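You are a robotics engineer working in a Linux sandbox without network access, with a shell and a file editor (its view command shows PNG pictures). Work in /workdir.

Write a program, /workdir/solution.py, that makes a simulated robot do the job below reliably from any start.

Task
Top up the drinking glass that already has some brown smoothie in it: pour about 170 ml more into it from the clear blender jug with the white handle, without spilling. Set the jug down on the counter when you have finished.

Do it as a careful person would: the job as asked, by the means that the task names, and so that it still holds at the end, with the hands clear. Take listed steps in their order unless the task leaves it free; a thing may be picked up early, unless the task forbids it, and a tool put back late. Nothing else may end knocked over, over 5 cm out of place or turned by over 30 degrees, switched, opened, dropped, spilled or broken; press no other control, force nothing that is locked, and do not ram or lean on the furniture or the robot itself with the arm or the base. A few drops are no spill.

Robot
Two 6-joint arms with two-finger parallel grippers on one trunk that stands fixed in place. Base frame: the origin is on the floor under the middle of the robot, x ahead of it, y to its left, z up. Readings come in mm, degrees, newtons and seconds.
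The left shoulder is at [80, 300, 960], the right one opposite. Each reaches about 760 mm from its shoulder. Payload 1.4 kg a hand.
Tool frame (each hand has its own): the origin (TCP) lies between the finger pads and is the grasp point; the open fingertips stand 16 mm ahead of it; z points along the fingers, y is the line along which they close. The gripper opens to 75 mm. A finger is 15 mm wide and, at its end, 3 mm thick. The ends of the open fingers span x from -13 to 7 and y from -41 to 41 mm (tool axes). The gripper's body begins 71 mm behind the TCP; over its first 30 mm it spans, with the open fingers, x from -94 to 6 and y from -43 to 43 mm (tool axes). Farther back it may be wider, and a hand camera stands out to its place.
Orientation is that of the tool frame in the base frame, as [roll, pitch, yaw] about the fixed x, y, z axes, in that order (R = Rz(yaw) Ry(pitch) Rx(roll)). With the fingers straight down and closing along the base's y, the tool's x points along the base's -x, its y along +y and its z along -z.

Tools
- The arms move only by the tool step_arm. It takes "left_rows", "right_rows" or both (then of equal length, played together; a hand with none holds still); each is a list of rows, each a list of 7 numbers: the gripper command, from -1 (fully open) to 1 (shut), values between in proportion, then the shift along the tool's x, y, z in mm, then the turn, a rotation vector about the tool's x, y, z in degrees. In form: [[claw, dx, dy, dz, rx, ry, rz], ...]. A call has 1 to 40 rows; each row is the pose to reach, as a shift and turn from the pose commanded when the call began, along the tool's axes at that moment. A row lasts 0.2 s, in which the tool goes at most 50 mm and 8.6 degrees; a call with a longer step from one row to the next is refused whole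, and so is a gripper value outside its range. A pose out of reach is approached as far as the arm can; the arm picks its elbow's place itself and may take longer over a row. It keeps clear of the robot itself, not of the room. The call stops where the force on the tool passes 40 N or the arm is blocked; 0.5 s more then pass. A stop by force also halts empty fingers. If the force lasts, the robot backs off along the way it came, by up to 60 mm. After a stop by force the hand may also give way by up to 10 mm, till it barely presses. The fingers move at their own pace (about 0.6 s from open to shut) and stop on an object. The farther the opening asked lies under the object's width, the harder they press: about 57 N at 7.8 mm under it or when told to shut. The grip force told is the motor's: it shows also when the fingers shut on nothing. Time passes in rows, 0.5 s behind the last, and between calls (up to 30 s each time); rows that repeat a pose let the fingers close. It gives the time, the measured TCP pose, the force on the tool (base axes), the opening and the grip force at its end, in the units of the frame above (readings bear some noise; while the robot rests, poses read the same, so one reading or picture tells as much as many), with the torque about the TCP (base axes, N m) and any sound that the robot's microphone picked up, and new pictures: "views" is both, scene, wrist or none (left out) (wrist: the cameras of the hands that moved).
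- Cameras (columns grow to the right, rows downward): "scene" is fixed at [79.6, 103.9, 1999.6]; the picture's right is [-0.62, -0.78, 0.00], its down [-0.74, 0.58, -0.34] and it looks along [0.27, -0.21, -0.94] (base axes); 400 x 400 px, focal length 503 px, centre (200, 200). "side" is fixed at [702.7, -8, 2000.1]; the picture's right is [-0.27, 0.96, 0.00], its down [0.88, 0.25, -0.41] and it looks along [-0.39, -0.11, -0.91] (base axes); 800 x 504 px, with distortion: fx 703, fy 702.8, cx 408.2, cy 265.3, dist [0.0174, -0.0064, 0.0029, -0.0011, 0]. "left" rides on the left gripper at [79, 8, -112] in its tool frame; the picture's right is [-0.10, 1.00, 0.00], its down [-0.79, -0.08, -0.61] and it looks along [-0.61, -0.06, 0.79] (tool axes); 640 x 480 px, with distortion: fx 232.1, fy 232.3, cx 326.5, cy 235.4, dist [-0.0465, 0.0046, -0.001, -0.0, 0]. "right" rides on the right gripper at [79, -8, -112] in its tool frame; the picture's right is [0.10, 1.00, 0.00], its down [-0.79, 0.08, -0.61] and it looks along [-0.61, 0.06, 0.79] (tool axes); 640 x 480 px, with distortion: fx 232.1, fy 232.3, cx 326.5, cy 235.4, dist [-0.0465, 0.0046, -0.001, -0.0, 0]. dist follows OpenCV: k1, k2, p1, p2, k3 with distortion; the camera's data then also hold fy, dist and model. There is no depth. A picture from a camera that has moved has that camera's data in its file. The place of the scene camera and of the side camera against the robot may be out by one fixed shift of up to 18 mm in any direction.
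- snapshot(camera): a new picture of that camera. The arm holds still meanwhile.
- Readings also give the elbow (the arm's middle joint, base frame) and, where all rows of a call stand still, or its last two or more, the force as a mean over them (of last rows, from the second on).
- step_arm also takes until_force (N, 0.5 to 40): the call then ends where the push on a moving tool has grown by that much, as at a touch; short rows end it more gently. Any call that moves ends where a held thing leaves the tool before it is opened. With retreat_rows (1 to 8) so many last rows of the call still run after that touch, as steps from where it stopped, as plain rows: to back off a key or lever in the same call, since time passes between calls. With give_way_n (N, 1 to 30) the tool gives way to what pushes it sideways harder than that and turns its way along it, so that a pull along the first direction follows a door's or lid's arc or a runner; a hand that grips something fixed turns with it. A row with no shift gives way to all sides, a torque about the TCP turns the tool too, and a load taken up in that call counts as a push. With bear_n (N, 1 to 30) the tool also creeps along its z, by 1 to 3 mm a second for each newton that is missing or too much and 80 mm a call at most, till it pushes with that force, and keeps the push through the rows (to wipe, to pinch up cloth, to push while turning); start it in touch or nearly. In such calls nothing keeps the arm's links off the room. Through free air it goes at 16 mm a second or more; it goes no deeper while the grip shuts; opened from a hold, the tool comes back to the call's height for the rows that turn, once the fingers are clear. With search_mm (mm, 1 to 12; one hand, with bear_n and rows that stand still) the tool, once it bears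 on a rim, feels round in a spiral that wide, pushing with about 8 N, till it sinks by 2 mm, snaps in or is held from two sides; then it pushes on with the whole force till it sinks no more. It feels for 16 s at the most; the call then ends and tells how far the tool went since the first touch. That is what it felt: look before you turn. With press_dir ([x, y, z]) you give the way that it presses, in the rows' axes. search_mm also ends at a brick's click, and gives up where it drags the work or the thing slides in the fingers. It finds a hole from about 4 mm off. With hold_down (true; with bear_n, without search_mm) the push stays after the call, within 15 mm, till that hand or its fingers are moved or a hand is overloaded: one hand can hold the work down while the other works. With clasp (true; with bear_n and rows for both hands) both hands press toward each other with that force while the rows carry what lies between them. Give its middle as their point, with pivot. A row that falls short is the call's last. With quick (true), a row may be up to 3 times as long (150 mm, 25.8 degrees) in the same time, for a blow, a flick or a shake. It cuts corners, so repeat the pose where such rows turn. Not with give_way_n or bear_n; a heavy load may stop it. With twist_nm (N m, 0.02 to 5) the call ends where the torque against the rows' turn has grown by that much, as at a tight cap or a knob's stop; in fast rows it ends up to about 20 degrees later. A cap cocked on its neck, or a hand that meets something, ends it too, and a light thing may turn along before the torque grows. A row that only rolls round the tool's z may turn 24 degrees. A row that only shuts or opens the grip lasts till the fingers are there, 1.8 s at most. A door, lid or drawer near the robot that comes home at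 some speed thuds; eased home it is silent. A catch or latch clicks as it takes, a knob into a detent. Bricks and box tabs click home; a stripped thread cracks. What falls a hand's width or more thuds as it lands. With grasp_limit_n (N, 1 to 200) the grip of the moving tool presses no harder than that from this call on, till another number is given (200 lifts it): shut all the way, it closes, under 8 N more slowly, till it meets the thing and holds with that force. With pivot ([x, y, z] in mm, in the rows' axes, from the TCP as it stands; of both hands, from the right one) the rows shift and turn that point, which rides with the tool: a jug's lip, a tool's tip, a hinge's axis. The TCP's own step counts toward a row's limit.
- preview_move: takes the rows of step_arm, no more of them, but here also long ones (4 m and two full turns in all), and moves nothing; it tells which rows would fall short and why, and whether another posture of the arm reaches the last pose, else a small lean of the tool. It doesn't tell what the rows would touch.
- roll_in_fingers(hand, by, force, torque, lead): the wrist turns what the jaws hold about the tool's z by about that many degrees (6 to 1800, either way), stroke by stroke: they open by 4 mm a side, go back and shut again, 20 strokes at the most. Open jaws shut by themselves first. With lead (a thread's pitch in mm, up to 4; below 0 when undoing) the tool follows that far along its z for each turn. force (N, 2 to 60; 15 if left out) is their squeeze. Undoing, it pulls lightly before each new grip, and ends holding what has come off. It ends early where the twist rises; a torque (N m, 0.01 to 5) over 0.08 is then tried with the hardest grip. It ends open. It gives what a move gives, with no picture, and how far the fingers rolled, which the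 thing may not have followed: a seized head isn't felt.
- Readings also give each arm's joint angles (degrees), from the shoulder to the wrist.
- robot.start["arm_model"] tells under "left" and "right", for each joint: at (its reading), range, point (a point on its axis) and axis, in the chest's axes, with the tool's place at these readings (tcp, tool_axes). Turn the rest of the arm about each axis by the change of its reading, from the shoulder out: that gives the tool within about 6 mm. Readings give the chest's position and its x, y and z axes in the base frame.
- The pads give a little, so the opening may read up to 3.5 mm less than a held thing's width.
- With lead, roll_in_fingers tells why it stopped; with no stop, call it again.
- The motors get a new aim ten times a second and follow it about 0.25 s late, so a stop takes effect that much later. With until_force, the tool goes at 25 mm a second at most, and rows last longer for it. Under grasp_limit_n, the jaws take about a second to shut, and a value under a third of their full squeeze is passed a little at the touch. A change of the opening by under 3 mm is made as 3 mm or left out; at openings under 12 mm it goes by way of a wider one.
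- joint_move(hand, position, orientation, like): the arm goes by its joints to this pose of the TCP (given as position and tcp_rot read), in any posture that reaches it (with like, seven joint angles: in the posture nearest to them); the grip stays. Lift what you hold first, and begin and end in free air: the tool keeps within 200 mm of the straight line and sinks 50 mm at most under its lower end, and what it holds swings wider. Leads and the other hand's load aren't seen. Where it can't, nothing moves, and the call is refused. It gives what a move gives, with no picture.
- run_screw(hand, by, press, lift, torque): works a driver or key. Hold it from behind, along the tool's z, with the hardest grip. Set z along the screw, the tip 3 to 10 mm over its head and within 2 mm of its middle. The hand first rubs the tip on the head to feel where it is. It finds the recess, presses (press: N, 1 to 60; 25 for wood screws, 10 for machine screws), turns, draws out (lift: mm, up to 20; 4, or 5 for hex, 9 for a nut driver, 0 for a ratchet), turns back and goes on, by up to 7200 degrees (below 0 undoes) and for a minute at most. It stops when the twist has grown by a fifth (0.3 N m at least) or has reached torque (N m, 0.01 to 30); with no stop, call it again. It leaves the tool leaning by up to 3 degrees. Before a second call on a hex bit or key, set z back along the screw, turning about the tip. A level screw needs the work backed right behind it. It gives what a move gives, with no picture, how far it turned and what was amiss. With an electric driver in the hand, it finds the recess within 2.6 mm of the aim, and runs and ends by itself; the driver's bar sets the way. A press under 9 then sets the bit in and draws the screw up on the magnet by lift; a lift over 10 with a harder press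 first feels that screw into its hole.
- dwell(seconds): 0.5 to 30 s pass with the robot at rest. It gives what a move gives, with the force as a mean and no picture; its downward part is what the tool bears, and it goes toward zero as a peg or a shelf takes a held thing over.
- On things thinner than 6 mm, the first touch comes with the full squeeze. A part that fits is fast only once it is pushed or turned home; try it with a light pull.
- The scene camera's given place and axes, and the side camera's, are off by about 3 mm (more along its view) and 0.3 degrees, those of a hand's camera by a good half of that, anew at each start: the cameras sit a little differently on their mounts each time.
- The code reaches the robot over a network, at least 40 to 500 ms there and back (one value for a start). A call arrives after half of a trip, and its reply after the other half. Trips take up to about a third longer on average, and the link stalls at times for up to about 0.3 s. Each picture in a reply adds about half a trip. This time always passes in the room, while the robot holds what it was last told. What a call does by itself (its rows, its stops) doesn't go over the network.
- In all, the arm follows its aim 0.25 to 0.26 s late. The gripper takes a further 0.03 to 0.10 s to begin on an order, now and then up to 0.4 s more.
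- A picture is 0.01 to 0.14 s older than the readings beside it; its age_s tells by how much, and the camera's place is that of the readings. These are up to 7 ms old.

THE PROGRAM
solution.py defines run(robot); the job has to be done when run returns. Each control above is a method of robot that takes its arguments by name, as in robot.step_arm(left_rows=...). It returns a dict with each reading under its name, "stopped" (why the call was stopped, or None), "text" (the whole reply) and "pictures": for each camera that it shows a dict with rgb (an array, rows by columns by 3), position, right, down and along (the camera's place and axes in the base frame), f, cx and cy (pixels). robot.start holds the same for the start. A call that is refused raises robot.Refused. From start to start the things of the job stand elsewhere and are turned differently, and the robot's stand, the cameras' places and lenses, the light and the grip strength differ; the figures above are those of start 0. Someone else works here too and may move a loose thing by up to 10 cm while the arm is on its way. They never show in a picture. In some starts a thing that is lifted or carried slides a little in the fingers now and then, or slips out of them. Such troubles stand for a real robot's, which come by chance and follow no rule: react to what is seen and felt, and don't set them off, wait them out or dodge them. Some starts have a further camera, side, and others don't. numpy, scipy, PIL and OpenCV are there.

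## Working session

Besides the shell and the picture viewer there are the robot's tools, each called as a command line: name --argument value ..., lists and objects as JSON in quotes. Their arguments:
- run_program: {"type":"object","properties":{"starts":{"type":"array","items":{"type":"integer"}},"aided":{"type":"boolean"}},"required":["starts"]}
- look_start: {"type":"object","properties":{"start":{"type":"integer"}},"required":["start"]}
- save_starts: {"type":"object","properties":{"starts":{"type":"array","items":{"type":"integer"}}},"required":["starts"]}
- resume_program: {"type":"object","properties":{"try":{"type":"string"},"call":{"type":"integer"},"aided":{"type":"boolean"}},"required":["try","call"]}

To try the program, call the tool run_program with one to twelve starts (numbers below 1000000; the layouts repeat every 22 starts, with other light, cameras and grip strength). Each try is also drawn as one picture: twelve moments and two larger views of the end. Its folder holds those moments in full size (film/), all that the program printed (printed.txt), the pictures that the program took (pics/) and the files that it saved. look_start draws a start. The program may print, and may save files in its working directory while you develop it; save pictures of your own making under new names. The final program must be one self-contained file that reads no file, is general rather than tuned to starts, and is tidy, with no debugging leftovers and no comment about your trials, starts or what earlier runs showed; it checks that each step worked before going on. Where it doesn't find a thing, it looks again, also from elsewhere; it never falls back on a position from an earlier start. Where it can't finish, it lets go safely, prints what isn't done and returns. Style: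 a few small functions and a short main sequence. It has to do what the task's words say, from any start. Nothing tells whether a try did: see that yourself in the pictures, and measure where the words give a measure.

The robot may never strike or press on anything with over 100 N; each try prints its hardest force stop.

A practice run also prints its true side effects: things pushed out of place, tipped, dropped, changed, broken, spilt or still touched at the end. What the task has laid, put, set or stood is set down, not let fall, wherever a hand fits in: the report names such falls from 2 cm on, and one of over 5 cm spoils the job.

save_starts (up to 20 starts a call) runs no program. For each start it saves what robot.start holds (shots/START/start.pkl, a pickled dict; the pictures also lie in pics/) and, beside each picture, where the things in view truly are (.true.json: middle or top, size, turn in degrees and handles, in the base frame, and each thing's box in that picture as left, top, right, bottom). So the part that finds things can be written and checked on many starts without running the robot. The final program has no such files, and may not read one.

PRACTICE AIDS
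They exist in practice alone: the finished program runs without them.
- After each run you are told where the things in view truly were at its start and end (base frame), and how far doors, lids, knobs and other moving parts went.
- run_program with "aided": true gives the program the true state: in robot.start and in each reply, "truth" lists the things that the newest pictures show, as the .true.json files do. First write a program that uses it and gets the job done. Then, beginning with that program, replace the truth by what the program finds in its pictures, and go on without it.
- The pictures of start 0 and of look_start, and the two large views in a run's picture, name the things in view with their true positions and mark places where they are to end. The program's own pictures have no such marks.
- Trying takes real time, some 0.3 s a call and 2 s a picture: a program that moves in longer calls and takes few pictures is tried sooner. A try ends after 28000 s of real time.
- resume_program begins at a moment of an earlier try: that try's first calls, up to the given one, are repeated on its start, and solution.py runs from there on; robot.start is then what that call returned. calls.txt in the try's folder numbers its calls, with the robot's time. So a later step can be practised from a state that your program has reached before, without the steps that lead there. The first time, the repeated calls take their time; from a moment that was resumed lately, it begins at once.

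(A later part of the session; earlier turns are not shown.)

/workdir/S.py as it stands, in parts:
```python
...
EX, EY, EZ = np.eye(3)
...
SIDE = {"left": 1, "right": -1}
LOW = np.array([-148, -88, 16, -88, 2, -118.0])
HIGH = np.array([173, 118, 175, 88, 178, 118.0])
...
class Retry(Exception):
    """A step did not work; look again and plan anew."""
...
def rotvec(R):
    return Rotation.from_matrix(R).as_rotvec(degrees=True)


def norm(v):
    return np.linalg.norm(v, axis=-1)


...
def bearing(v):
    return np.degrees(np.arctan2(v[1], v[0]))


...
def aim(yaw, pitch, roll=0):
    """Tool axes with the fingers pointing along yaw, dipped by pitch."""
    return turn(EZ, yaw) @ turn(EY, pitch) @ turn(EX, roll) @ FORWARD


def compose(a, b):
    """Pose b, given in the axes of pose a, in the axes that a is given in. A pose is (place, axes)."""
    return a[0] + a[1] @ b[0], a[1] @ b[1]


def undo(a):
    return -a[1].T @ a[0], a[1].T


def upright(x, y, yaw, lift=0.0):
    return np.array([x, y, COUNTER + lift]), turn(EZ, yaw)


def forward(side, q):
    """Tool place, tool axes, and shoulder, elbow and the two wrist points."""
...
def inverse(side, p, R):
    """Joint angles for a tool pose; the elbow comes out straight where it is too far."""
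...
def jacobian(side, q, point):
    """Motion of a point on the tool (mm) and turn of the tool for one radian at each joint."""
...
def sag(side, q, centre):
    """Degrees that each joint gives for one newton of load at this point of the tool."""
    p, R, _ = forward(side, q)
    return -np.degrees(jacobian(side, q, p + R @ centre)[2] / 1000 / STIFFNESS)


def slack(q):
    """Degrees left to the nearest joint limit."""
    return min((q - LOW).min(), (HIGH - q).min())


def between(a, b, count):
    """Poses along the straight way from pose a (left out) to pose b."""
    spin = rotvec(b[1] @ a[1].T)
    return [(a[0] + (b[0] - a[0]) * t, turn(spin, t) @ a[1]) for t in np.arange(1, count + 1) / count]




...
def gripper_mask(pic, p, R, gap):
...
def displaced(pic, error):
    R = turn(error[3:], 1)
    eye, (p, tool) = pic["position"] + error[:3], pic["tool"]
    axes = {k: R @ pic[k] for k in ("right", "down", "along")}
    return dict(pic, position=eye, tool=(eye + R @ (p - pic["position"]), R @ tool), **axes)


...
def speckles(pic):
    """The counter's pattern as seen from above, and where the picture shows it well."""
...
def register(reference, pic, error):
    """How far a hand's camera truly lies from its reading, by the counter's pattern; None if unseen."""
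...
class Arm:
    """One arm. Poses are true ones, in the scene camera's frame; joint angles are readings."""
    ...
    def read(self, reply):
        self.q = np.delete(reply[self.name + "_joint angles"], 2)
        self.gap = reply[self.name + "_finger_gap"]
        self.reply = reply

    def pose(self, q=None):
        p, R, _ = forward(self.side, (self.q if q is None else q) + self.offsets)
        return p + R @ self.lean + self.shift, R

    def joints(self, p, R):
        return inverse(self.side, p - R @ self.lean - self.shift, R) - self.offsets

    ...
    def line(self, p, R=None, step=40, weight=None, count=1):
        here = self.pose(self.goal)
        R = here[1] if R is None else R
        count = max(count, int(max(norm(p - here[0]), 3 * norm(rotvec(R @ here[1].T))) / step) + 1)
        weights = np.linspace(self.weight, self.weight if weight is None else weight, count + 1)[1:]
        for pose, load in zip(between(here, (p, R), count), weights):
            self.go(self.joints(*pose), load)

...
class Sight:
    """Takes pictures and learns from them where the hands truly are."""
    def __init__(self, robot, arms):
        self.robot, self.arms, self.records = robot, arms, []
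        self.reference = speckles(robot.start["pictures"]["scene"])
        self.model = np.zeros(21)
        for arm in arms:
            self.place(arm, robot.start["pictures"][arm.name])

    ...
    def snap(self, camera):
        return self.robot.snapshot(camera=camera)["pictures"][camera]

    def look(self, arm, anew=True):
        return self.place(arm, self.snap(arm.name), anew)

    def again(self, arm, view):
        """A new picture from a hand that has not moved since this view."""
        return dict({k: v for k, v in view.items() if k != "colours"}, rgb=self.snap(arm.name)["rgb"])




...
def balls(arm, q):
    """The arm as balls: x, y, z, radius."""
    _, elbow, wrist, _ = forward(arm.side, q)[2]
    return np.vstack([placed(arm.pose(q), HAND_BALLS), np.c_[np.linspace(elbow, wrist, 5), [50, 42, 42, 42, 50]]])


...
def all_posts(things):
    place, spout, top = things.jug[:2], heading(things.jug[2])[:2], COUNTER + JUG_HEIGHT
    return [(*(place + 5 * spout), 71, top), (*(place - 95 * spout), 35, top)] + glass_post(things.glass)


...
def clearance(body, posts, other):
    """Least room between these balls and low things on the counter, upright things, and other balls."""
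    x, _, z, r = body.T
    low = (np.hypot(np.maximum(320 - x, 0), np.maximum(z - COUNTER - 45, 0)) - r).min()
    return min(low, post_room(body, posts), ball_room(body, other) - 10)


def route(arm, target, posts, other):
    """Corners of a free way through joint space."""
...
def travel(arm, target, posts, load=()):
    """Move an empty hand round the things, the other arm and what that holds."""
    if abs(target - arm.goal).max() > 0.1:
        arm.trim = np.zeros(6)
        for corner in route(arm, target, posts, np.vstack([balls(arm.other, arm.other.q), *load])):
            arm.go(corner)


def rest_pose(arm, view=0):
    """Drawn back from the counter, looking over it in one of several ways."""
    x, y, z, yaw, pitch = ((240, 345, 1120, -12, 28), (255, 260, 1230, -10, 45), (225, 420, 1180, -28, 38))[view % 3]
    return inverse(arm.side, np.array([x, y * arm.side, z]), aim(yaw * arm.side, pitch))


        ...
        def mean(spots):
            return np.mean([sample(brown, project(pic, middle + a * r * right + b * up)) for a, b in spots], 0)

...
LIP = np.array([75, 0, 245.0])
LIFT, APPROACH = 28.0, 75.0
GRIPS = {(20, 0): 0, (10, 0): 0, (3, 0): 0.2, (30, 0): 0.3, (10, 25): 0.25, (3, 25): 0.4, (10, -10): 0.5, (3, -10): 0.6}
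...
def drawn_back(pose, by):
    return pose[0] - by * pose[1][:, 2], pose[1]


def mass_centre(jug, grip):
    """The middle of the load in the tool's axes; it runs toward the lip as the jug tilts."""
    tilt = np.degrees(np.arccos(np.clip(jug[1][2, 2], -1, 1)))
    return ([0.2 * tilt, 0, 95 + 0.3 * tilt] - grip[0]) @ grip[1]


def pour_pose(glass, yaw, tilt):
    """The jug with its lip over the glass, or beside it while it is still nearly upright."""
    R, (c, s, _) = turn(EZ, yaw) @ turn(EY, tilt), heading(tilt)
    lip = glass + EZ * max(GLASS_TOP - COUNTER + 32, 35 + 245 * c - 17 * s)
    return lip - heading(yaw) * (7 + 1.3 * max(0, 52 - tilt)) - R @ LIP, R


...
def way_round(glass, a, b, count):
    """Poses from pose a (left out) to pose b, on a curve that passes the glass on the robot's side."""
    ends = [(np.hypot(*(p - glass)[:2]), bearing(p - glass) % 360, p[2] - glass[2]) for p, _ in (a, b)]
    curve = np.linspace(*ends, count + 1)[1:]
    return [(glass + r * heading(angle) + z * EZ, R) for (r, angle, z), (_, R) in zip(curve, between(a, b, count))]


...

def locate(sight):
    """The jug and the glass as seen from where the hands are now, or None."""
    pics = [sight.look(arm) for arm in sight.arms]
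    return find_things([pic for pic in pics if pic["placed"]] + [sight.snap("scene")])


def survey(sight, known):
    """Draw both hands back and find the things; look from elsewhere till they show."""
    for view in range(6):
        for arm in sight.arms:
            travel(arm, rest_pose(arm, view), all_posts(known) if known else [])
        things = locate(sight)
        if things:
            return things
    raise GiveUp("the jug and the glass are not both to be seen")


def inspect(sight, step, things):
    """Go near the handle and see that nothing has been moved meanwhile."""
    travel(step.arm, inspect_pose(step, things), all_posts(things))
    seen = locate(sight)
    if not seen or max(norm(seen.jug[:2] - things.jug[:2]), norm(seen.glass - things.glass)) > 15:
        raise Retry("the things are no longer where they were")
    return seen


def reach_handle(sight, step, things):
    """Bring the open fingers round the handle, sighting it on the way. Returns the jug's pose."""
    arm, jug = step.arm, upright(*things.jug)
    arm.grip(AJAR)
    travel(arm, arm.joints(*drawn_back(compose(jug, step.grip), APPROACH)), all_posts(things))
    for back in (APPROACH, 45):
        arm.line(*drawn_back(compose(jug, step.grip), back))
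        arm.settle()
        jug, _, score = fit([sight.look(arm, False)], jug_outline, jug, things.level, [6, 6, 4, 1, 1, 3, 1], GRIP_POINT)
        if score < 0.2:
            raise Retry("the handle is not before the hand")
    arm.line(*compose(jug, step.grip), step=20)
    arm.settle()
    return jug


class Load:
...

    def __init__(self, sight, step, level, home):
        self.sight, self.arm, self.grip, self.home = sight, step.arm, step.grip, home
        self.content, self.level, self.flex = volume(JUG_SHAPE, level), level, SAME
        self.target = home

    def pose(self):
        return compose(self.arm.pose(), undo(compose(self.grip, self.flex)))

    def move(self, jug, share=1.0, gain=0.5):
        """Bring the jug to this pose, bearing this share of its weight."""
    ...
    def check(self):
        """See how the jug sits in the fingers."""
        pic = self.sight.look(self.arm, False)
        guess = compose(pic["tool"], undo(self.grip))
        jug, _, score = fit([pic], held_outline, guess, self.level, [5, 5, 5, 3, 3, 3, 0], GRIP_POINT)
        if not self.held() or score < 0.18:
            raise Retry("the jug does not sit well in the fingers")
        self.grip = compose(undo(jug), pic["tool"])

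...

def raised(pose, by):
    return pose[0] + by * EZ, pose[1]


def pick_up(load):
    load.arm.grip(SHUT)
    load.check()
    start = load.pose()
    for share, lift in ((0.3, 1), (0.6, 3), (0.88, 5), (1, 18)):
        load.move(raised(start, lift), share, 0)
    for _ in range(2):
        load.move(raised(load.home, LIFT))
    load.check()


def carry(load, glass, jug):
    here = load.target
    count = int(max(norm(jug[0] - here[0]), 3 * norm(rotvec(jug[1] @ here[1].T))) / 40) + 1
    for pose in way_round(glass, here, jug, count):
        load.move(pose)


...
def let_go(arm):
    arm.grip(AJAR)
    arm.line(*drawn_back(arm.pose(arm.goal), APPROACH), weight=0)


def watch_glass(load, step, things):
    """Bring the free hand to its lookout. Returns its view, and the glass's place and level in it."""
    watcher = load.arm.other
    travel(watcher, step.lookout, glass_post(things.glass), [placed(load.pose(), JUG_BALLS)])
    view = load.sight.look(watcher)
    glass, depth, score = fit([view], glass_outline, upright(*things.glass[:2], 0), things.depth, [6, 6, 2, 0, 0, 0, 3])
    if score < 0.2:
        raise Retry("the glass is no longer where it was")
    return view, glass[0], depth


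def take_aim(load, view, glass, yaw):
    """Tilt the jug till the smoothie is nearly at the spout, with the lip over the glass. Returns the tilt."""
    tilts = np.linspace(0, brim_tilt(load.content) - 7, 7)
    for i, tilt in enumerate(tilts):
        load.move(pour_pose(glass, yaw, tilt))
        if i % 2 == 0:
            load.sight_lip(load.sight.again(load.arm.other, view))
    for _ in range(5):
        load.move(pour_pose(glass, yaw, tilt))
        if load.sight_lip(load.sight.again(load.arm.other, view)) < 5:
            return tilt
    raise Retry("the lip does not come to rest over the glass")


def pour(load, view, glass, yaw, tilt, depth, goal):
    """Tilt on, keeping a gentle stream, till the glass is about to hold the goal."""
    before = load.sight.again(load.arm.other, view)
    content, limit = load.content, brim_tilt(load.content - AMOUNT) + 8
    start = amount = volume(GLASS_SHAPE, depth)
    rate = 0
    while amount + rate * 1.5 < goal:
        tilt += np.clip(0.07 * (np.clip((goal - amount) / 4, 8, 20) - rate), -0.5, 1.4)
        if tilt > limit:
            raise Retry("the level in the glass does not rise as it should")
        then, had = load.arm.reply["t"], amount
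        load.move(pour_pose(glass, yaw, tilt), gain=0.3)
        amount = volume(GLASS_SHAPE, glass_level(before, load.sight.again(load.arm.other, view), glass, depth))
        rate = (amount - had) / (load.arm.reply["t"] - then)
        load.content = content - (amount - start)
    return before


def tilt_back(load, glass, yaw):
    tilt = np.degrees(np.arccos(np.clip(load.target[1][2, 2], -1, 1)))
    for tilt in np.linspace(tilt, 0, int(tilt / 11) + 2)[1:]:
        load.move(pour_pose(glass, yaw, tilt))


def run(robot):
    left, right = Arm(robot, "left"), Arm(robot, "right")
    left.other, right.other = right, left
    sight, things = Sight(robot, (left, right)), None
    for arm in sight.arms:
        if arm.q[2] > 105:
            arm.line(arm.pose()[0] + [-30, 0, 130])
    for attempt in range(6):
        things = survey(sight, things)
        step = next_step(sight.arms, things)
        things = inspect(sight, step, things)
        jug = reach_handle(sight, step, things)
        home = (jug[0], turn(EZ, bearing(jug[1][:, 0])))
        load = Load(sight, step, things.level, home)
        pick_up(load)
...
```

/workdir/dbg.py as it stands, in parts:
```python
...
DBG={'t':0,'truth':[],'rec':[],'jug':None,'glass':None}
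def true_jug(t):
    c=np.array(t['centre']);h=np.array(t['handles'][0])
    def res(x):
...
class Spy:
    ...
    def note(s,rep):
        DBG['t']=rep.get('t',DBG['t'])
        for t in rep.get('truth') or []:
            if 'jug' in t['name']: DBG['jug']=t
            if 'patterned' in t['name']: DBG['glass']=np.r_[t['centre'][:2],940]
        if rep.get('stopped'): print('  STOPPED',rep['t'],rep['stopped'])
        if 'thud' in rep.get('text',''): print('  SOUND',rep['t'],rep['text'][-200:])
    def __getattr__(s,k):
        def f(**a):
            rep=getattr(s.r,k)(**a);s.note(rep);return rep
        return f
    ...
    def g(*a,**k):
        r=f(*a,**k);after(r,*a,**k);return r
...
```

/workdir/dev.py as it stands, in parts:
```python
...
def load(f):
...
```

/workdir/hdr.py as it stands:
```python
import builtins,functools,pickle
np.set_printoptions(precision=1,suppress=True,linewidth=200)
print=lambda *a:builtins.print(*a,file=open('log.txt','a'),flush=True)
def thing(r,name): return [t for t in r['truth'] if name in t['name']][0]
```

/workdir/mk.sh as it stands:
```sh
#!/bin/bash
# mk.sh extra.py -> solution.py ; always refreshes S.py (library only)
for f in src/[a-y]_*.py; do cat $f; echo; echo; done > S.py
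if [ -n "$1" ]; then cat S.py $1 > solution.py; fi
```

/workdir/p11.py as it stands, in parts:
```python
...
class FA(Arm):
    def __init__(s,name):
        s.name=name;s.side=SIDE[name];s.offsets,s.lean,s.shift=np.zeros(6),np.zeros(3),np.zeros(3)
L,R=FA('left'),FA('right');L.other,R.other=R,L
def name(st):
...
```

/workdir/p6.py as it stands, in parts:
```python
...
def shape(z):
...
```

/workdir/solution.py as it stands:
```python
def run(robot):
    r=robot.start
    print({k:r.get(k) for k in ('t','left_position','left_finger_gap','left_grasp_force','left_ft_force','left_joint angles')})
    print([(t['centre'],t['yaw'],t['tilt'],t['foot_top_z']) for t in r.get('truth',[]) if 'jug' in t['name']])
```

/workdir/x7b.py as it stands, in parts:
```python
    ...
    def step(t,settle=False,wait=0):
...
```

```bash
cd /workdir && python3 - <<'E'
s=open('src/d_plan.py').read()
s=s.replace('''        for corner in route(arm, target, posts, np.vstack([balls(arm.other, arm.other.q), *load])):
            arm.go(corner)
''','''        for corner in route(arm, target, posts, np.vstack([balls(arm.other, arm.other.q), *load])):
            for q in np.linspace(arm.goal, corner, int(abs(corner - arm.goal).max() / 35) + 2)[1:]:
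                arm.go(q)
''').replace('((240, 345, 1120, -12, 28), (255, 260, 1230, -10, 45), (225, 420, 1180, -28, 38))','((250, 285, 1150, -10, 36), (275, 250, 1230, -10, 48), (260, 380, 1190, -22, 42))')
open('src/d_plan.py','w').write(s)
E
cat hdr.py - > x8.py <<'E'
def run(robot):
    L,A=Arm(robot,'left'),Arm(robot,'right');L.other,A.other=A,L;S=Sight(robot,(L,A));rec=[];moves=[]
    _go=Arm.go
    def go(s,*a,**k):
        q0=s.q.copy();_go(s,*a,**k);moves.append((s.side,q0,s.command.copy(),s.q.copy()))
    Arm.go=go
    for a in S.arms:
        if a.q[2]>105: a.line(a.pose()[0]+[-30,0,130])
    things=survey(S,None);posts=all_posts(things);rnd=np.random.default_rng(1)
    for a in S.arms:
        n=0
        while n<20:
            p=rnd.uniform([230,60,1080],[470,450,1300])*[1,a.side,1]
            R=aim(bearing([540,-50,0]-p)+rnd.uniform(-35,35),rnd.uniform(28,60),rnd.uniform(-50,50)*(n%2))
            q=a.joints(p,R)
            if slack(q)<6 or clearance(balls(a,q),posts,balls(a.other,a.other.q))<35: continue
            travel(a,q,posts);n+=1
            k=len(S.records);pic=S.look(a)
            if pic['placed']: rec.append((*S.records[-1],moves[-1][1]))
            else: print('unplaced',a.name,q)
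            if n%4==0:
                for d in (0.5,1,2,4): a.go(a.goal+d*rnd.choice([-1,1],6)*0.7)
        travel(a,rest_pose(a),posts)
    pickle.dump((rec,moves),open('rec.pkl','wb'))
E
./mk.sh; grep -v '^def run' /dev/null; cat S.py x8.py > solution.py; python3 -c "
from S import *
class A: side=1
print([rest_pose(A,v).round() for v in range(3)])"
```

```text
[array([ -3., -43., 103.,  66.,  80.,  -8.]), array([ 15., -11.,  55.,  95.,  93.,   4.]), array([-46., -13.,  70., 100.,  47., -58.])]
```

run_program --starts '[24,25,37,41]'

```text
start 24: the program ran to its end; ended at 156 s after 170 calls; force stops 0; side effects: none; picture: runs/031_start24/film.png
truly, at the start (base frame, mm): blender jug middle [509.0, -165.0, 1063.0], turned 91.0 degrees; patterned glass middle [541.0, 142.0, 997.0], turned 66.0 degrees; top left drawer middle [624.0, 445.0, 813.0], slid to 0.0 (shut 0.0, open 475.0); pulse button middle [653.0, 540.0, 986.0], slid to -0.0 (shut 0.0, open 4.0)
truly, at the end (base frame, mm): blender jug middle [509.0, -165.0, 1063.0], turned 91.0 degrees; patterned glass middle [541.0, 142.0, 997.0], turned 66.0 degrees
truly, parts that move: top left drawer slides from 0 (shut) to 475 (open) mm: 0 at the start, 0 to 0 on the way, 0 at the end; pulse button slides from 0 (shut) to 4 (open) mm: -0 at the start, -0 to -0 on the way, -0 at the end; blender speed dial turns from 0 (shut) to 135 (open) degrees: 0 at the start, 0 to 0 on the way, 0 at the end

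start 25: the program ran to its end; ended at 164 s after 168 calls; force stops 0; side effects: none; picture: runs/031_start25/film.png
truly, at the start (base frame, mm): blender jug middle [521.0, -297.0, 1063.0], turned 124.0 degrees; patterned glass middle [547.0, 56.0, 997.0], turned -136.0 degrees; pulse button middle [653.0, 490.0, 986.0], slid to -0.0 (shut 0.0, open 4.0); top left drawer middle [624.0, 395.0, 813.0], slid to 0.0 (shut 0.0, open 475.0); blender speed dial middle [647.0, 550.0, 993.0], turned to 0.0 degrees (shut 0.0, open 135.0)
truly, at the end (base frame, mm): blender jug middle [521.0, -297.0, 1063.0], turned 124.0 degrees; patterned glass middle [547.0, 56.0, 997.0], turned -136.0 degrees
truly, parts that move: pulse button slides from 0 (shut) to 4 (open) mm: -0 at the start, -0 to -0 on the way, -0 at the end; top left drawer slides from 0 (shut) to 475 (open) mm: 0 at the start, 0 to 0 on the way, 0 at the end; blender speed dial turns from 0 (shut) to 135 (open) degrees: 0 at the start, 0 to 0 on the way, 0 at the end; drive coupling turns from 0 (shut) to 360 (open) degrees: 0 at the start, 0 to 0 on the way, 0 at the end; kitchen light dimmer knob turns from 0 (shut) to 270 (open) degrees: 270 at the start, 270 to 270 on the way, 270 at the end

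start 37: the program ran to its end; ended at 152 s after 165 calls; force stops 0; side effects: none; picture: runs/031_start37/film.png
truly, at the start (base frame, mm): blender jug middle [559.0, -155.0, 1063.0], turned 85.0 degrees; patterned glass middle [513.0, 59.0, 997.0], turned 89.0 degrees; top left drawer middle [624.0, 445.0, 813.0], slid to 0.0 (shut 0.0, open 475.0); pulse button middle [653.0, 540.0, 986.0], slid to -0.0 (shut 0.0, open 4.0)
truly, at the end (base frame, mm): blender jug middle [559.0, -155.0, 1063.0], turned 85.0 degrees; patterned glass middle [513.0, 59.0, 997.0], turned 89.0 degrees
truly, parts that move: top left drawer slides from 0 (shut) to 475 (open) mm: 0 at the start, 0 to 0 on the way, 0 at the end; pulse button slides from 0 (shut) to 4 (open) mm: -0 at the start, -0 to -0 on the way, -0 at the end; blender speed dial turns from 0 (shut) to 135 (open) degrees: 0 at the start, 0 to 0 on the way, 0 at the end; drive coupling turns from 0 (shut) to 360 (open) degrees: 0 at the start, 0 to 0 on the way, 0 at the end

start 41: the program ran to its end; ended at 172 s after 168 calls; force stops 0; side effects: none; picture: runs/031_start41/film.png
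truly, at the start (base frame, mm): blender jug middle [550.0, -117.0, 1063.0], turned 7.0 degrees; patterned glass middle [524.0, 96.0, 997.0], turned -57.0 degrees; pulse button middle [603.0, 490.0, 986.0], slid to -0.0 (shut 0.0, open 4.0); top left drawer middle [574.0, 395.0, 813.0], slid to 0.0 (shut 0.0, open 475.0); blender speed dial middle [597.0, 550.0, 993.0], turned to 0.0 degrees (shut 0.0, open 135.0); spinach leaf middle [643.0, -463.0, 960.0], turned -101.0 degrees; spinach leaf middle [656.0, -586.0, 958.0], turned -124.0 degrees
truly, at the end (base frame, mm): blender jug middle [550.0, -117.0, 1063.0], turned 7.0 degrees; patterned glass middle [524.0, 96.0, 997.0], turned -57.0 degrees; pulse button middle [603.0, 490.0, 986.0], slid to -0.0 (shut 0.0, open 4.0)
truly, parts that move: pulse button slides from 0 (shut) to 4 (open) mm: -0 at the start, -0 to -0 on the way, -0 at the end; top left drawer slides from 0 (shut) to 475 (open) mm: 0 at the start, 0 to 0 on the way, 0 at the end; blender speed dial turns from 0 (shut) to 135 (open) degrees: 0 at the start, 0 to 0 on the way, 0 at the end; drive coupling turns from 0 (shut) to 360 (open) degrees: 0 at the start, 0 to 0 on the way, 0 at the end
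```

```bash
cd /workdir; wc -l runs/031*/log.txt; cat > p13.py <<'E'
from devs import *
import glob
np.set_printoptions(precision=2)
D=[pickle.load(open(d+'/rec.pkl','rb')) for d in sorted(glob.glob('runs/031*'))]
print([len(d[0]) for d in D])
# friction
for k,(rec,moves) in enumerate(D):
  for side in (1,-1):
    M=[m for m in moves if m[0]==side];e=np.array([m[3]-m[2] for m in M]);d=np.array([m[3]-m[1] for m in M])
    big=abs(d)>2;small=(abs(d)>0.15)&(abs(d)<2)
    print(k,side,'f big',np.array([-(e[:,j]*np.sign(d[:,j]))[big[:,j]].mean() for j in range(6)]),'sd',np.array([(e[:,j]*np.sign(d[:,j]))[big[:,j]].std() for j in range(6)]),'small',np.array([-(e[:,j]*np.sign(d[:,j]))[small[:,j]].mean() for j in range(6)]),'bias',np.array([(e[d[:,j]>2,j].mean()+e[d[:,j]<-2,j].mean())/2 for j in range(6)]))
def grav(side,q):
    p,R,pts=forward(side,q);J=lambda pt:jacobian(side,q,pt)[2]/1000
    t=-10*J(p+R@[-35,0,-115]);t[:4]+=-3*J(pts[3])[:4];t[:3]+=-8*J((pts[1]+pts[2])/2)[:3];t[:2]+=-12*J((pts[0]+pts[1])/2)[:2];return t
def design(r,terms):
    side,q,eye,err,q0=r;J=jacobian(side,q,eye);B=np.vstack([np.radians(J[:3]),J[3:]]);R=forward(side,q)[1]
    own=np.hstack([B,np.vstack([R,0*R])]);g=grav(side,q)
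    if 'mount' in terms: own=np.hstack([own,np.vstack([0*R,R])])
    if 'grav' in terms: own=np.hstack([own,B*g])
    if 'sg' in terms: own=np.hstack([own,B*np.tanh(g/0.1)])
    if 'dir' in terms: own=np.hstack([own,B*np.sign(q-q0)])
    if 'scale' in terms: own=np.hstack([own,B*(q-[0,0,90,0,90,0])/57])
    return own
W=np.array([1/2]*3+[1/0.3]*3)
for terms in [(),('mount',),('mount','grav'),('mount','sg'),('mount','dir'),('mount','scale'),('mount','grav','sg'),('mount','grav','dir'),('mount','grav','scale')]:
    res=[];co=[]
    for rec,_ in D:
      for side in (1,-1):
        rs=[r for r in rec if r[0]==side];X=np.array([np.hstack([design(r,terms),np.eye(6)[:,:3]]) for r in rs])*W[:,None];Y=np.array([r[3] for r in rs])*W
        n=X.shape[2];lam=np.ones(n)/3;lam[-3:]=0.1
        for i in range(len(rs)):
            k=np.arange(len(rs))!=i;A=X[k].reshape(-1,n);c=np.linalg.solve(A.T@A+np.diag(lam**2),A.T@Y[k].ravel());res.append((X[i]@c-Y[i])/W)
        co.append(c)
    res=np.array(res);print(terms,'median pos',np.median(norm(res[:,:3])).round(1),'rot',np.median(norm(res[:,3:])).round(2),'90%',np.percentile(norm(res[:,:3]),90).round(1),np.percentile(norm(res[:,3:]),90).round(2))
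    if len(terms)==3 and terms[2]=='sg' or terms==('mount','grav'): print(np.array(co))
E
python3 p13.py
```

```text
[40, 40, 40, 40]
0 1 f big [0.24 0.22 0.44 0.3  0.28 0.21] sd [0.12 0.24 0.29 0.27 0.23 0.15] small [ 0.18  0.31 -0.03  0.36  0.08  0.13] bias [-0.03  0.01 -0.02  0.08 -0.01 -0.03]
0 -1 f big [0.19 0.21 0.39 0.38 0.36 0.34] sd [0.13 0.19 0.21 0.14 0.22 0.19] small [0.19 0.35 0.32 0.18 0.26 0.19] bias [-0.02 -0.   -0.01  0.03  0.   -0.03]
1 1 f big [0.23 0.26 0.43 0.37 0.38 0.27] sd [0.14 0.26 0.24 0.29 0.2  0.22] small [0.18 0.23 0.13 0.2  0.29 0.24] bias [-0.01 -0.04  0.04 -0.    0.04 -0.04]
1 -1 f big [0.17 0.11 0.38 0.24 0.32 0.31] sd [0.19 0.34 0.29 0.29 0.29 0.19] small [0.13 0.19 0.43 0.26 0.32 0.21] bias [-0.01 -0.09  0.01 -0.07 -0.03 -0.  ]
2 1 f big [0.24 0.15 0.38 0.32 0.33 0.25] sd [0.17 0.24 0.38 0.33 0.24 0.18] small [0.19 0.26 0.2  0.32 0.37 0.25] bias [ 0.   -0.04  0.06  0.03  0.03  0.06]
2 -1 f big [0.18 0.31 0.51 0.37 0.36 0.28] sd [0.15 0.19 0.2  0.23 0.22 0.19] small [0.25 0.17 0.21 0.34 0.21 0.19] bias [ 0.02  0.03  0.03 -0.03 -0.   -0.01]
3 1 f big [0.22 0.26 0.53 0.41 0.39 0.28] sd [0.15 0.25 0.25 0.24 0.22 0.16] small [ 0.27  0.27 -0.05  0.21  0.21  0.17] bias [ 0.05 -0.04  0.07 -0.05  0.1   0.01]
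3 -1 f big [0.2  0.26 0.49 0.43 0.37 0.33] sd [0.14 0.19 0.21 0.26 0.22 0.15] small [0.2  0.3  0.27 0.24 0.29 0.25] bias [ 0.02 -0.04  0.07 -0.14  0.04 -0.02]
() median pos 1.1 rot 0.31 90% 2.0 0.57
('mount',) median pos 1.0 rot 0.27 90% 2.0 0.51
('mount', 'grav') median pos 1.1 rot 0.26 90% 2.0 0.47
[[ -0.03  -0.42  -0.44  -0.81   1.05  -0.2    0.52   0.4   -0.19  -0.03  -0.05  -0.62   0.     0.02   0.04   0.18  -0.4    1.34  -3.93  -3.95  -3.87]
 [  0.19   0.06   0.39   0.74   0.66   2.17  -0.39   0.98   0.37  -0.13  -0.39   0.08   0.     0.    -0.16   0.2   -0.6   -1.26   4.92   2.75  -5.05]
 [ -0.55  -0.15   0.21   3.24  -1.24  -2.28  -4.35   0.66   1.37  -0.14  -0.2    0.33   0.     0.02  -0.03   0.28  -0.31   1.26  14.04   2.33  -6.05]
 [  0.18  -0.13  -0.03  -0.95   0.13   0.3    0.11   0.22  -0.96  -0.11  -0.34  -0.2    0.     0.02  -0.04   0.09  -0.39   0.77  -0.49   7.91  -2.71]
 [  0.4    0.13   0.87   2.28   1.19  -3.83  -0.63   1.38   0.07  -0.05  -0.3    0.7    0.     0.05  -0.07   0.36  -0.81   0.77  -1.75  -7.99  -0.78]
 [ -0.72   0.     0.62  -2.54  -1.37   1.65   0.92   0.58  -1.84   0.01  -0.38   0.25   0.     0.02  -0.11   0.24  -0.34   0.24 -24.6   -0.21   0.8 ]
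 [ -0.19  -0.01   0.09   0.37   0.3   -2.8    1.04   1.12  -1.45   0.    -0.32   0.55   0.     0.03  -0.     0.26  -0.86   0.53  -0.98 -15.42  -1.1 ]
 [  0.16   0.14  -0.16  -0.8    0.96   0.92   0.04   0.88  -0.09  -0.08  -0.23  -0.99   0.     0.    -0.09  -0.06  -0.44  -0.8   -8.98  -7.96  -3.62]]
('mount', 'sg') median pos 1.0 rot 0.26 90% 2.1 0.51
('mount', 'dir') median pos 1.0 rot 0.27 90% 1.9 0.51
('mount', 'scale') median pos 0.9 rot 0.23 90% 1.9 0.46
('mount', 'grav', 'sg') median pos 1.1 rot 0.27 90% 2.1 0.51
[[ -0.03  -0.43  -0.24  -0.41   1.04  -0.19   0.6    0.4   -0.14  -0.03  -0.05  -0.62   0.     0.02   0.04   0.18  -0.8    0.06   0.     0.02  -0.24  -0.39   0.09   0.25  -3.92  -3.97  -3.8 ]
 [  0.17   0.03   0.16   0.37   0.65   2.15  -0.52   0.98   0.34  -0.14  -0.4    0.08   0.    -0.    -0.16   0.21  -1.33   0.     0.     0.04   0.16   0.37   0.17  -0.26   4.84   2.82  -5.26]
 [ -0.56  -0.16  -0.01   1.66  -1.27  -2.25  -4.24   0.64   1.47  -0.14  -0.2    0.35   0.     0.01  -0.     0.27  -0.83   0.     0.     0.08  -0.01   1.66   0.11   0.27  14.15   2.3   -6.22]
 [  0.19  -0.72  -0.01  -0.49   0.15   0.31   0.25   0.22  -0.84  -0.13  -0.4   -0.19   0.     0.02  -0.03   0.12  -1.59   0.01   0.     0.61  -0.01  -0.49   0.29   0.2   -0.4    7.91  -2.36]
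 [  0.41   0.2    0.48   1.15   1.17  -3.82  -0.58   1.37   0.05  -0.06  -0.3    0.71   0.     0.05  -0.09   0.34  -1.5    0.02   0.    -0.09   0.48   1.15   0.17   0.15  -1.69  -7.95  -0.74]
 [ -0.72  -0.01   0.35  -1.3   -1.38   1.65   0.94   0.58  -1.84   0.01  -0.38   0.26   0.     0.02  -0.11   0.26  -0.8    0.02   0.    -0.01   0.35  -1.3    0.09   0.05 -24.61  -0.2    0.99]
 [ -0.19  -0.04   0.01   0.19   0.26  -2.8    1.09   1.12  -1.42   0.    -0.32   0.55   0.     0.03   0.01   0.26  -1.83   0.     0.     0.04   0.01   0.19   0.24   0.1   -0.97 -15.41  -1.1 ]
 [  0.15   0.08  -0.1   -0.4    0.96   0.91  -0.03   0.88  -0.11  -0.09  -0.23  -0.99   0.     0.    -0.09  -0.04  -0.98   0.01   0.     0.08  -0.1   -0.4    0.12  -0.17  -9.05  -7.91  -3.72]]
('mount', 'grav', 'dir') median pos 1.0 rot 0.27 90% 1.9 0.49
('mount', 'grav', 'scale') median pos 0.9 rot 0.22 90% 1.9 0.47wc: 'runs/031*/log.txt': No such file or directory
```

```bash
cd /workdir && cat > p14.py <<'E'
from devs import *
import glob
np.set_printoptions(precision=2)
D=[pickle.load(open(d+'/rec.pkl','rb')) for d in sorted(glob.glob('runs/031*'))]
def design(r):
    side,q,eye,err,q0=r;J=jacobian(side,q,eye);B=np.vstack([np.radians(J[:3]),J[3:]]);R=forward(side,q)[1]
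    return np.hstack([B,np.vstack([R,0*R]),np.eye(6)[:,:3]])
W=np.array([1/1.2]*3+[1/0.25]*3);rnd=np.random.default_rng(0)
for sp in ([1.5]*3+[2.5]*3+[4]*3+[10]*3,[0.6,0.5,0.6,2,1.5,2.5,2,2,2,12,9,4]):
  for k in (1,2,3,4,6,19):
    res=[];co=[]
    for rec,_ in D:
      for side in (1,-1):
        rs=[r for r in rec if r[0]==side];X=np.array([design(r) for r in rs])*W[:,None];Y=np.array([r[3] for r in rs])*W
        for _ in range(10):
            o=rnd.permutation(20);A=X[o[:k]].reshape(-1,12);c=np.linalg.solve(A.T@A+np.diag(1/np.array(sp)**2),A.T@Y[o[:k]].ravel());res+=list((X[o[k:]]@c-Y[o[k:]])/W)
        co.append(c)
    res=np.array(res);print(k,'median pos',np.median(norm(res[:,:3])).round(1),'rot',np.median(norm(res[:,3:])).round(2),'90%',np.percentile(norm(res[:,:3]),90).round(1),np.percentile(norm(res[:,3:]),90).round(2))
print(np.array(co))
E
python3 p14.py
```

```text
1 median pos 3.2 rot 0.5 90% 7.6 1.2
2 median pos 1.9 rot 0.39 90% 3.9 0.78
3 median pos 1.6 rot 0.36 90% 3.0 0.7
4 median pos 1.4 rot 0.34 90% 2.7 0.64
6 median pos 1.2 rot 0.33 90% 2.4 0.64
19 median pos 1.1 rot 0.31 90% 1.8 0.51
1 median pos 2.4 rot 0.45 90% 4.4 0.95
2 median pos 1.7 rot 0.39 90% 3.4 0.81
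3 median pos 1.5 rot 0.37 90% 2.8 0.68
4 median pos 1.4 rot 0.35 90% 2.6 0.64
6 median pos 1.3 rot 0.34 90% 2.4 0.62
19 median pos 1.0 rot 0.31 90% 2.0 0.58
[[ -0.05  -0.32  -0.34  -0.69   0.96   0.41   0.57   1.79  -0.06  -4.32  -3.96  -3.83]
 [  0.17  -0.05  -0.35   0.8    0.48   2.23  -0.23   0.87   0.47   5.11   2.71  -5.31]
 [ -0.65  -0.06  -0.14   3.52  -1.27  -2.64  -4.62   0.01   1.18  13.81   1.98  -7.17]
 [  0.2   -0.14  -0.3   -0.94   0.08   0.11  -0.03   0.41  -0.98  -0.62   8.01  -3.53]
 [  0.2    0.42   0.03   2.77   0.93  -4.59  -0.76   0.13  -0.07  -2.35  -8.65  -2.72]
 [ -0.72   0.02  -0.02  -2.41  -1.44   1.93   0.81   0.16  -1.91 -24.74  -0.42  -0.02]
 [ -0.29   0.08  -0.1    0.52   0.05  -3.34   1.24   0.02  -1.11  -1.59 -15.38  -1.6 ]
 [  0.14   0.    -0.46  -0.98   0.87  -0.08   0.45   2.87   0.35  -8.89  -7.75  -3.15]]
```

```bash
cd /workdir && cat > src/c_arm.py <<'E'
class Arm:
    """One arm. Poses are true ones, in the scene camera's frame; joint angles are readings."""

    SPREAD = np.array([0.6, 0.5, 0.6, 2, 1.5, 2.5, 2, 2, 2, 12, 9, 4])

    def __init__(self, robot, name, reference):
        self.robot, self.name, self.side, self.reference, self.other = robot, name, SIDE[name], reference, None
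        self.read(robot.start)
        self.goal, self.weight, self.centre, self.trim = self.q.copy(), 0.0, np.zeros(3), np.zeros(6)
        self.model, self.records = np.zeros(12), []
        self.place(robot.start["pictures"][name])

    def read(self, reply):
        self.q = np.delete(reply[self.name + "_joint angles"], 2)
        self.gap, self.time = reply[self.name + "_finger_gap"], reply["t"]

    def pose(self, q=None):
        """The model holds the errors of the six joints, of the tool's place and of the shoulder's."""
        p, R, _ = forward(self.side, (self.q if q is None else q) + self.model[:6])
        return p + R @ self.model[6:9] + self.model[9:], R

    def joints(self, p, R):
        return inverse(self.side, p - R @ self.model[6:9] - self.model[9:], R) - self.model[:6]

    def go(self, goal, weight=None):
        """Go to these joint angles, aiming as much higher as the load pulls the arm down."""
        self.goal, self.weight = goal, self.weight if weight is None else weight
        command = np.clip(goal - self.weight * sag(self.side, goal, self.centre) + self.trim, LOW + 1, HIGH - 1)
        p, R, _ = forward(self.side, command)
        angles = Rotation.from_matrix(R).as_euler("xyz", degrees=True)
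        try:
            reply = self.robot.joint_move(hand=self.name, position=p.tolist(), orientation=angles.tolist(),
                                          like=np.insert(command, 2, 0).tolist())
            self.read(reply)
        except self.robot.Refused as refusal:
            reply = {"stopped": str(refusal)}
        if reply["stopped"]:
            self.goal = self.q.copy()
            raise Retry(f"the {self.name} arm did not get there: {reply['stopped']}")

    def line(self, p, R, step=40):
        here = self.pose(self.goal)
        for pose in between(here, (p, R), strides(here, (p, R), step)):
            self.go(self.joints(*pose))

    def settle(self):
        self.trim = self.trim + 0.8 * (self.goal - self.q)
        self.go(self.goal)

    def grip(self, claw):
        self.read(self.robot.step_arm(**{self.name + "_rows": [[claw, 0, 0, 0, 0, 0, 0]] * 5}))

    def look(self, anew=True):
        return self.place(snap(self.robot, self.name), anew)

    def place(self, pic, anew=True):
        """The picture with its camera where it truly is: by the model, or anew by the counter's pattern."""
        p, R, _ = forward(self.side, self.q)
        pic = dict(pic, tool=(p, R), gripper=gripper_mask(pic, p, R, self.gap))
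        J = jacobian(self.side, self.q, pic["position"])
        effect = np.block([[np.radians(J[:3]), R, np.eye(3)], [J[3:], np.zeros((3, 6))]])
        for nod in (0, 3, -3, 6, -6) if anew else ():
            error = register(self.reference, pic, effect @ self.model + np.r_[0, 0, 0, nod * pic["right"]])
            if error is not None:
                self.learn(effect, error)
                return dict(displaced(pic, error), placed=True)
        return dict(displaced(pic, effect @ self.model), placed=False)

    def learn(self, effect, error):
        def misfit(model):
            return np.r_[np.ravel([(e @ model - seen) / np.repeat([1.5, 0.3], 3) for e, seen in self.records]),
                         model / self.SPREAD]

        self.records.append((effect, error))
        self.model = least_squares(misfit, self.model, loss="soft_l1").x
E
python3 - <<'E'
s=open('/workdir/src/a_base.py').read()
s=s.replace('''def between(a, b, count):''','''def strides(a, b, step=40):
    """How many moves of about this length lead from pose a to pose b."""
    return int(max(norm(b[0] - a[0]), 3 * norm(rotvec(b[1] @ a[1].T))) / step) + 1


def between(a, b, count):''')
s=s.replace('''def upright(x''','''def tilt_of(pose):
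    return np.degrees(np.arccos(np.clip(pose[1][2, 2], -1, 1)))


def raised(pose, by):
    return pose[0] + by * EZ, pose[1]


def upright(x''')
open('/workdir/src/a_base.py','w').write(s)
s=open('/workdir/src/b_cam.py').read()
s='''def snap(robot, camera):
    return robot.snapshot(camera=camera)["pictures"][camera]


'''+s
open('/workdir/src/b_cam.py','w').write(s)
s=open('/workdir/src/f_hold.py').read()
s=s.replace('LIFT, APPROACH = 28.0','LIFT, APPROACH = 42.0').replace('''    tilt = np.degrees(np.arccos(np.clip(jug[1][2, 2], -1, 1)))
    return ([0.2 * tilt, 0, 95 + 0.3 * tilt] - grip[0]) @ grip[1]''','''    return (np.array([0.2, 0, 0.3]) * tilt_of(jug) + 95 * EZ - grip[0]) @ grip[1]''').replace('35 + 245 * c - 17 * s','LIFT + 245 * c - 17 * s')
open('/workdir/src/f_hold.py','w').write(s)
s=open('/workdir/src/g_act.py').read()
s=s.replace('''def raised(pose, by):
    return pose[0] + by * EZ, pose[1]


''','')
s=s.replace('def locate(sight)','def locate(arms)').replace('''[sight.look(arm) for arm in sight.arms]''','[arm.look() for arm in arms]').replace('[sight.snap("scene")]','[snap(arms[0].robot, "scene")]')
s=s.replace('survey(sight, known)','survey(arms, known)').replace('in sight.arms','in arms').replace('things = locate(sight)','things = locate(arms)')
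s=s.replace('inspect(sight, step','inspect(step').replace('seen = locate(sight)','seen = locate((step.arm, step.arm.other))').replace('reach_handle(sight, step','reach_handle(step').replace('sight.look(arm, False)','arm.look(False)')
s=s.replace('def __init__(self, sight, step','def __init__(self, step').replace('self.sight, self.arm, self.grip, self.home = sight, step.arm','self.arm, self.grip, self.home = step.arm').replace('self.sight.look(self.arm, False)','self.arm.look(False)')
s=s.replace('load.sight.look(watcher)','watcher.look()').replace('load.sight.again(load.arm.other, view)','look_again(load.arm.other, view)').replace('load.arm.reply["t"]','load.arm.time')
s=s.replace('''def watch_glass(''','''def look_again(arm, view):
    """A new picture from a hand that has not moved since this view."""
    return dict({k: v for k, v in view.items() if k != "colours"}, rgb=snap(arm.robot, arm.name)["rgb"])


def watch_glass(''')
s=s.replace('''    here = load.target
    count = int(max(norm(jug[0] - here[0]), 3 * norm(rotvec(jug[1] @ here[1].T))) / 40) + 1
    for pose in way_round(glass, here, jug, count):
        load.move(pose)
''','''    for pose in way_round(glass, load.target, jug, strides(load.target, jug)):
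        load.move(pose)
    load.check()
''').replace('''    load.check()
    for lift in (LIFT, 14, 10):''','''    for lift in (25, 14, 10):''').replace('''    arm.line(*drawn_back(arm.pose(arm.goal), APPROACH), weight=0)''','''    arm.line(*drawn_back(arm.pose(arm.goal), APPROACH))''').replace('''    tilt = np.degrees(np.arccos(np.clip(load.target[1][2, 2], -1, 1)))
''','''    tilt = tilt_of(load.target)
''').replace('(1, 18))','(1, 25))')
open('/workdir/src/g_act.py','w').write(s)
s=open('/workdir/src/h_main.py').read()
s=s.replace('''    left, right = Arm(robot, "left"), Arm(robot, "right")
''','''    reference = speckles(robot.start["pictures"]["scene"])
    arms = left, right = Arm(robot, "left", reference), Arm(robot, "right", reference)
''').replace('sight, things = Sight(robot, (left, right)), None','things = None').replace('sight.arms','arms').replace('survey(sight','survey(arms').replace('(sight, step','(step').replace('sight.again','look_again').replace("arm.line(arm.pose()[0] + [-30, 0, 130])","arm.line(arm.pose()[0] + [-30, 0, 130], arm.pose()[1])")
open('/workdir/src/h_main.py','w').write(s)
s=open('/workdir/dbg.py').read()
a=s.index('def go(s');b=s.index('Arm.go=go')
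s=s[:a]+'''MOVES=[]
def go(s,*a,**k):
    q0=s.q.copy()
    try: _go(s,*a,**k)
    finally:
        w=s.weight*sag(s.side,s.goal,s.centre);rel=''
        if s.weight and DBG['jug'] and 'grip' in DBG:
            j=true_jug(DBG['jug']);g=compose(undo(j),s.pose());rel=f"inhand {g[0]-DBG['grip'][0]} {rotvec(DBG['grip'][1]@g[1].T)} foot {j[0][2]-940-50*np.sin(np.radians(tilt_of(j))):.0f}"
        MOVES.append((s.side,q0,s.goal.copy(),w,s.trim.copy(),s.q.copy(),s.weight,DBG.get('cmd')))
        builtins.print(f"{DBG['t']:.1f}",s.name[0],'goal',s.goal.round().astype(int),'q-goal',s.q-s.goal,'err',s.pose()[0]-s.pose(s.goal)[0],'w',round(s.weight,1),'gap',s.gap,DBG['rep'][s.name+'_grasp_force'],rel,file=open('moves.txt','a'))
'''+s[b:]
s=s.replace("        DBG['t']=rep.get('t',DBG['t'])\n","        DBG['t']=rep.get('t',DBG['t'])\n        if 't' in rep: DBG['rep']=rep\n").replace("            rep=getattr(s.r,k)(**a)","            if 'like' in a: DBG['cmd']=np.delete(a['like'],2)\n            rep=getattr(s.r,k)(**a)")
s+="    pickle.dump(MOVES,open('moves.pkl','wb'))\n"
open('/workdir/dbg.py','w').write(s)
s=open('/workdir/p11.py').read()
s=s.replace("s.offsets,s.lean,s.shift=np.zeros(6),np.zeros(3),np.zeros(3)","s.model=np.zeros(12)")
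open('/workdir/p11.py','w').write(s)
E
./mk.sh dbg.py; python3 -m pyflakes solution.py 2>/dev/null | head; grep -n "sight" S.py
```

```text
789:    """Bring the open fingers round the handle, sighting it on the way. Returns the jug's pose."""
836:    def sight_lip(self, pic):
903:            load.sight_lip(look_again(load.arm.other, view))
906:        if load.sight_lip(look_again(load.arm.other, view)) < 5:
```

run_program --starts '[0,10,21,4]' --aided true

```text
start 0: the program ran to its end; ended at 6 s after 7 calls; force stops 0; side effects: none; picture: runs/032_start0/film.png
truly, at the start (base frame, mm): blender jug middle [451.0, -132.0, 1063.0], turned 111.0 degrees; patterned glass middle [437.0, 62.0, 997.0], turned 128.0 degrees; top left drawer middle [574.0, 445.0, 813.0], slid to 0.0 (shut 0.0, open 475.0); pulse button middle [603.0, 540.0, 986.0], slid to -0.0 (shut 0.0, open 4.0); blender speed dial middle [597.0, 600.0, 993.0], turned to 0.0 degrees (shut 0.0, open 135.0); spinach leaf middle [643.0, -413.0, 960.0], turned -101.0 degrees; spinach leaf middle [656.0, -536.0, 958.0], turned -124.0 degrees
truly, at the end (base frame, mm): blender jug middle [451.0, -132.0, 1063.0], turned 111.0 degrees; patterned glass middle [437.0, 62.0, 997.0], turned 128.0 degrees
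truly, parts that move: top left drawer slides from 0 (shut) to 475 (open) mm: 0 at the start, 0 to 0 on the way, 0 at the end; pulse button slides from 0 (shut) to 4 (open) mm: -0 at the start, -0 to -0 on the way, -0 at the end; blender speed dial turns from 0 (shut) to 135 (open) degrees: 0 at the start, 0 to 0 on the way, 0 at the end

start 10: the program ran to its end; ended at 88 s after 124 calls; force stops 0; side effects: none; picture: runs/032_start10/film.png
truly, at the start (base frame, mm): blender jug middle [489.0, -174.0, 1063.0], turned 2.0 degrees; patterned glass middle [557.0, 82.0, 997.0], turned -6.0 degrees; top left drawer middle [624.0, 445.0, 813.0], slid to 0.0 (shut 0.0, open 475.0); pulse button middle [653.0, 540.0, 986.0], slid to -0.0 (shut 0.0, open 4.0)
truly, at the end (base frame, mm): blender jug middle [501.0, -176.0, 1063.0], turned 13.0 degrees; patterned glass middle [557.0, 82.0, 997.0], turned -6.0 degrees
truly, parts that move: top left drawer slides from 0 (shut) to 475 (open) mm: 0 at the start, 0 to 0 on the way, 0 at the end; pulse button slides from 0 (shut) to 4 (open) mm: -0 at the start, -0 to -0 on the way, -0 at the end

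start 21: the program ran to its end; ended at 76 s after 82 calls; force stops 0; side effects: jug is still touched; picture: runs/032_start21/film.png
truly, at the start (base frame, mm): blender jug middle [493.0, -170.0, 1063.0], turned 82.0 degrees; patterned glass middle [627.0, 173.0, 997.0], turned -30.0 degrees; top left drawer middle [574.0, 495.0, 813.0], slid to 0.0 (shut 0.0, open 475.0); pulse button middle [603.0, 590.0, 986.0], slid to -0.0 (shut 0.0, open 4.0); spinach leaf middle [643.0, -363.0, 960.0], turned -101.0 degrees; spinach leaf middle [656.0, -486.0, 958.0], turned -124.0 degrees; dish cloth middle [465.0, -828.0, 941.0], its own corners [[350.0, -784.0, 941.0], [351.0, -785.0, 943.0], [569.0, -769.0, 943.0], [569.0, -767.0, 941.0]], 52% lying open
truly, at the end (base frame, mm): blender jug middle [481.0, -194.0, 1083.0], turned 52.0 degrees; patterned glass middle [627.0, 173.0, 997.0], turned -30.0 degrees; spinach leaf middle [643.0, -363.0, 960.0], turned -101.0 degrees; blender lid middle [730.0, -220.0, 964.0], turned -90.0 degrees; spinach leaf middle [718.0, -324.0, 959.0], turned 21.0 degrees; wooden board middle [685.0, -422.0, 948.0], turned -90.0 degrees; spinach leaf middle [717.0, -391.0, 959.0], turned 38.0 degrees; spinach leaf middle [656.0, -486.0, 958.0], turned -124.0 degrees; spinach leaf middle [734.0, -438.0, 960.0], turned -128.0 degrees; spinach leaf middle [719.0, -528.0, 960.0], turned 14.0 degrees
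truly, parts that move: top left drawer slides from 0 (shut) to 475 (open) mm: 0 at the start, 0 to 0 on the way, 0 at the end; pulse button slides from 0 (shut) to 4 (open) mm: -0 at the start, -0 to -0 on the way, -0 at the end

start 4: the program ran to its end; ended at 127 s after 156 calls; force stops 0; side effects: none; picture: runs/032_start4/film.png
truly, at the start (base frame, mm): blender jug middle [522.0, -184.0, 1063.0], turned -27.0 degrees; patterned glass middle [685.0, 74.0, 997.0], turned 33.0 degrees; pulse button middle [653.0, 440.0, 986.0], slid to -0.0 (shut 0.0, open 4.0); top left drawer middle [624.0, 345.0, 813.0], slid to 0.0 (shut 0.0, open 475.0); blender speed dial middle [647.0, 500.0, 993.0], turned to 0.0 degrees (shut 0.0, open 135.0)
truly, at the end (base frame, mm): blender jug middle [509.0, -190.0, 1063.0], turned 11.0 degrees; patterned glass middle [685.0, 74.0, 997.0], turned 33.0 degrees
truly, parts that move: pulse button slides from 0 (shut) to 4 (open) mm: -0 at the start, -0 to -0 on the way, -0 at the end; top left drawer slides from 0 (shut) to 475 (open) mm: 0 at the start, 0 to 0 on the way, 0 at the end; blender speed dial turns from 0 (shut) to 135 (open) degrees: 0 at the start, 0 to 0 on the way, 0 at the end; kitchen light dimmer knob turns from 0 (shut) to 270 (open) degrees: 270 at the start, 270 to 270 on the way, 270 at the end
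```

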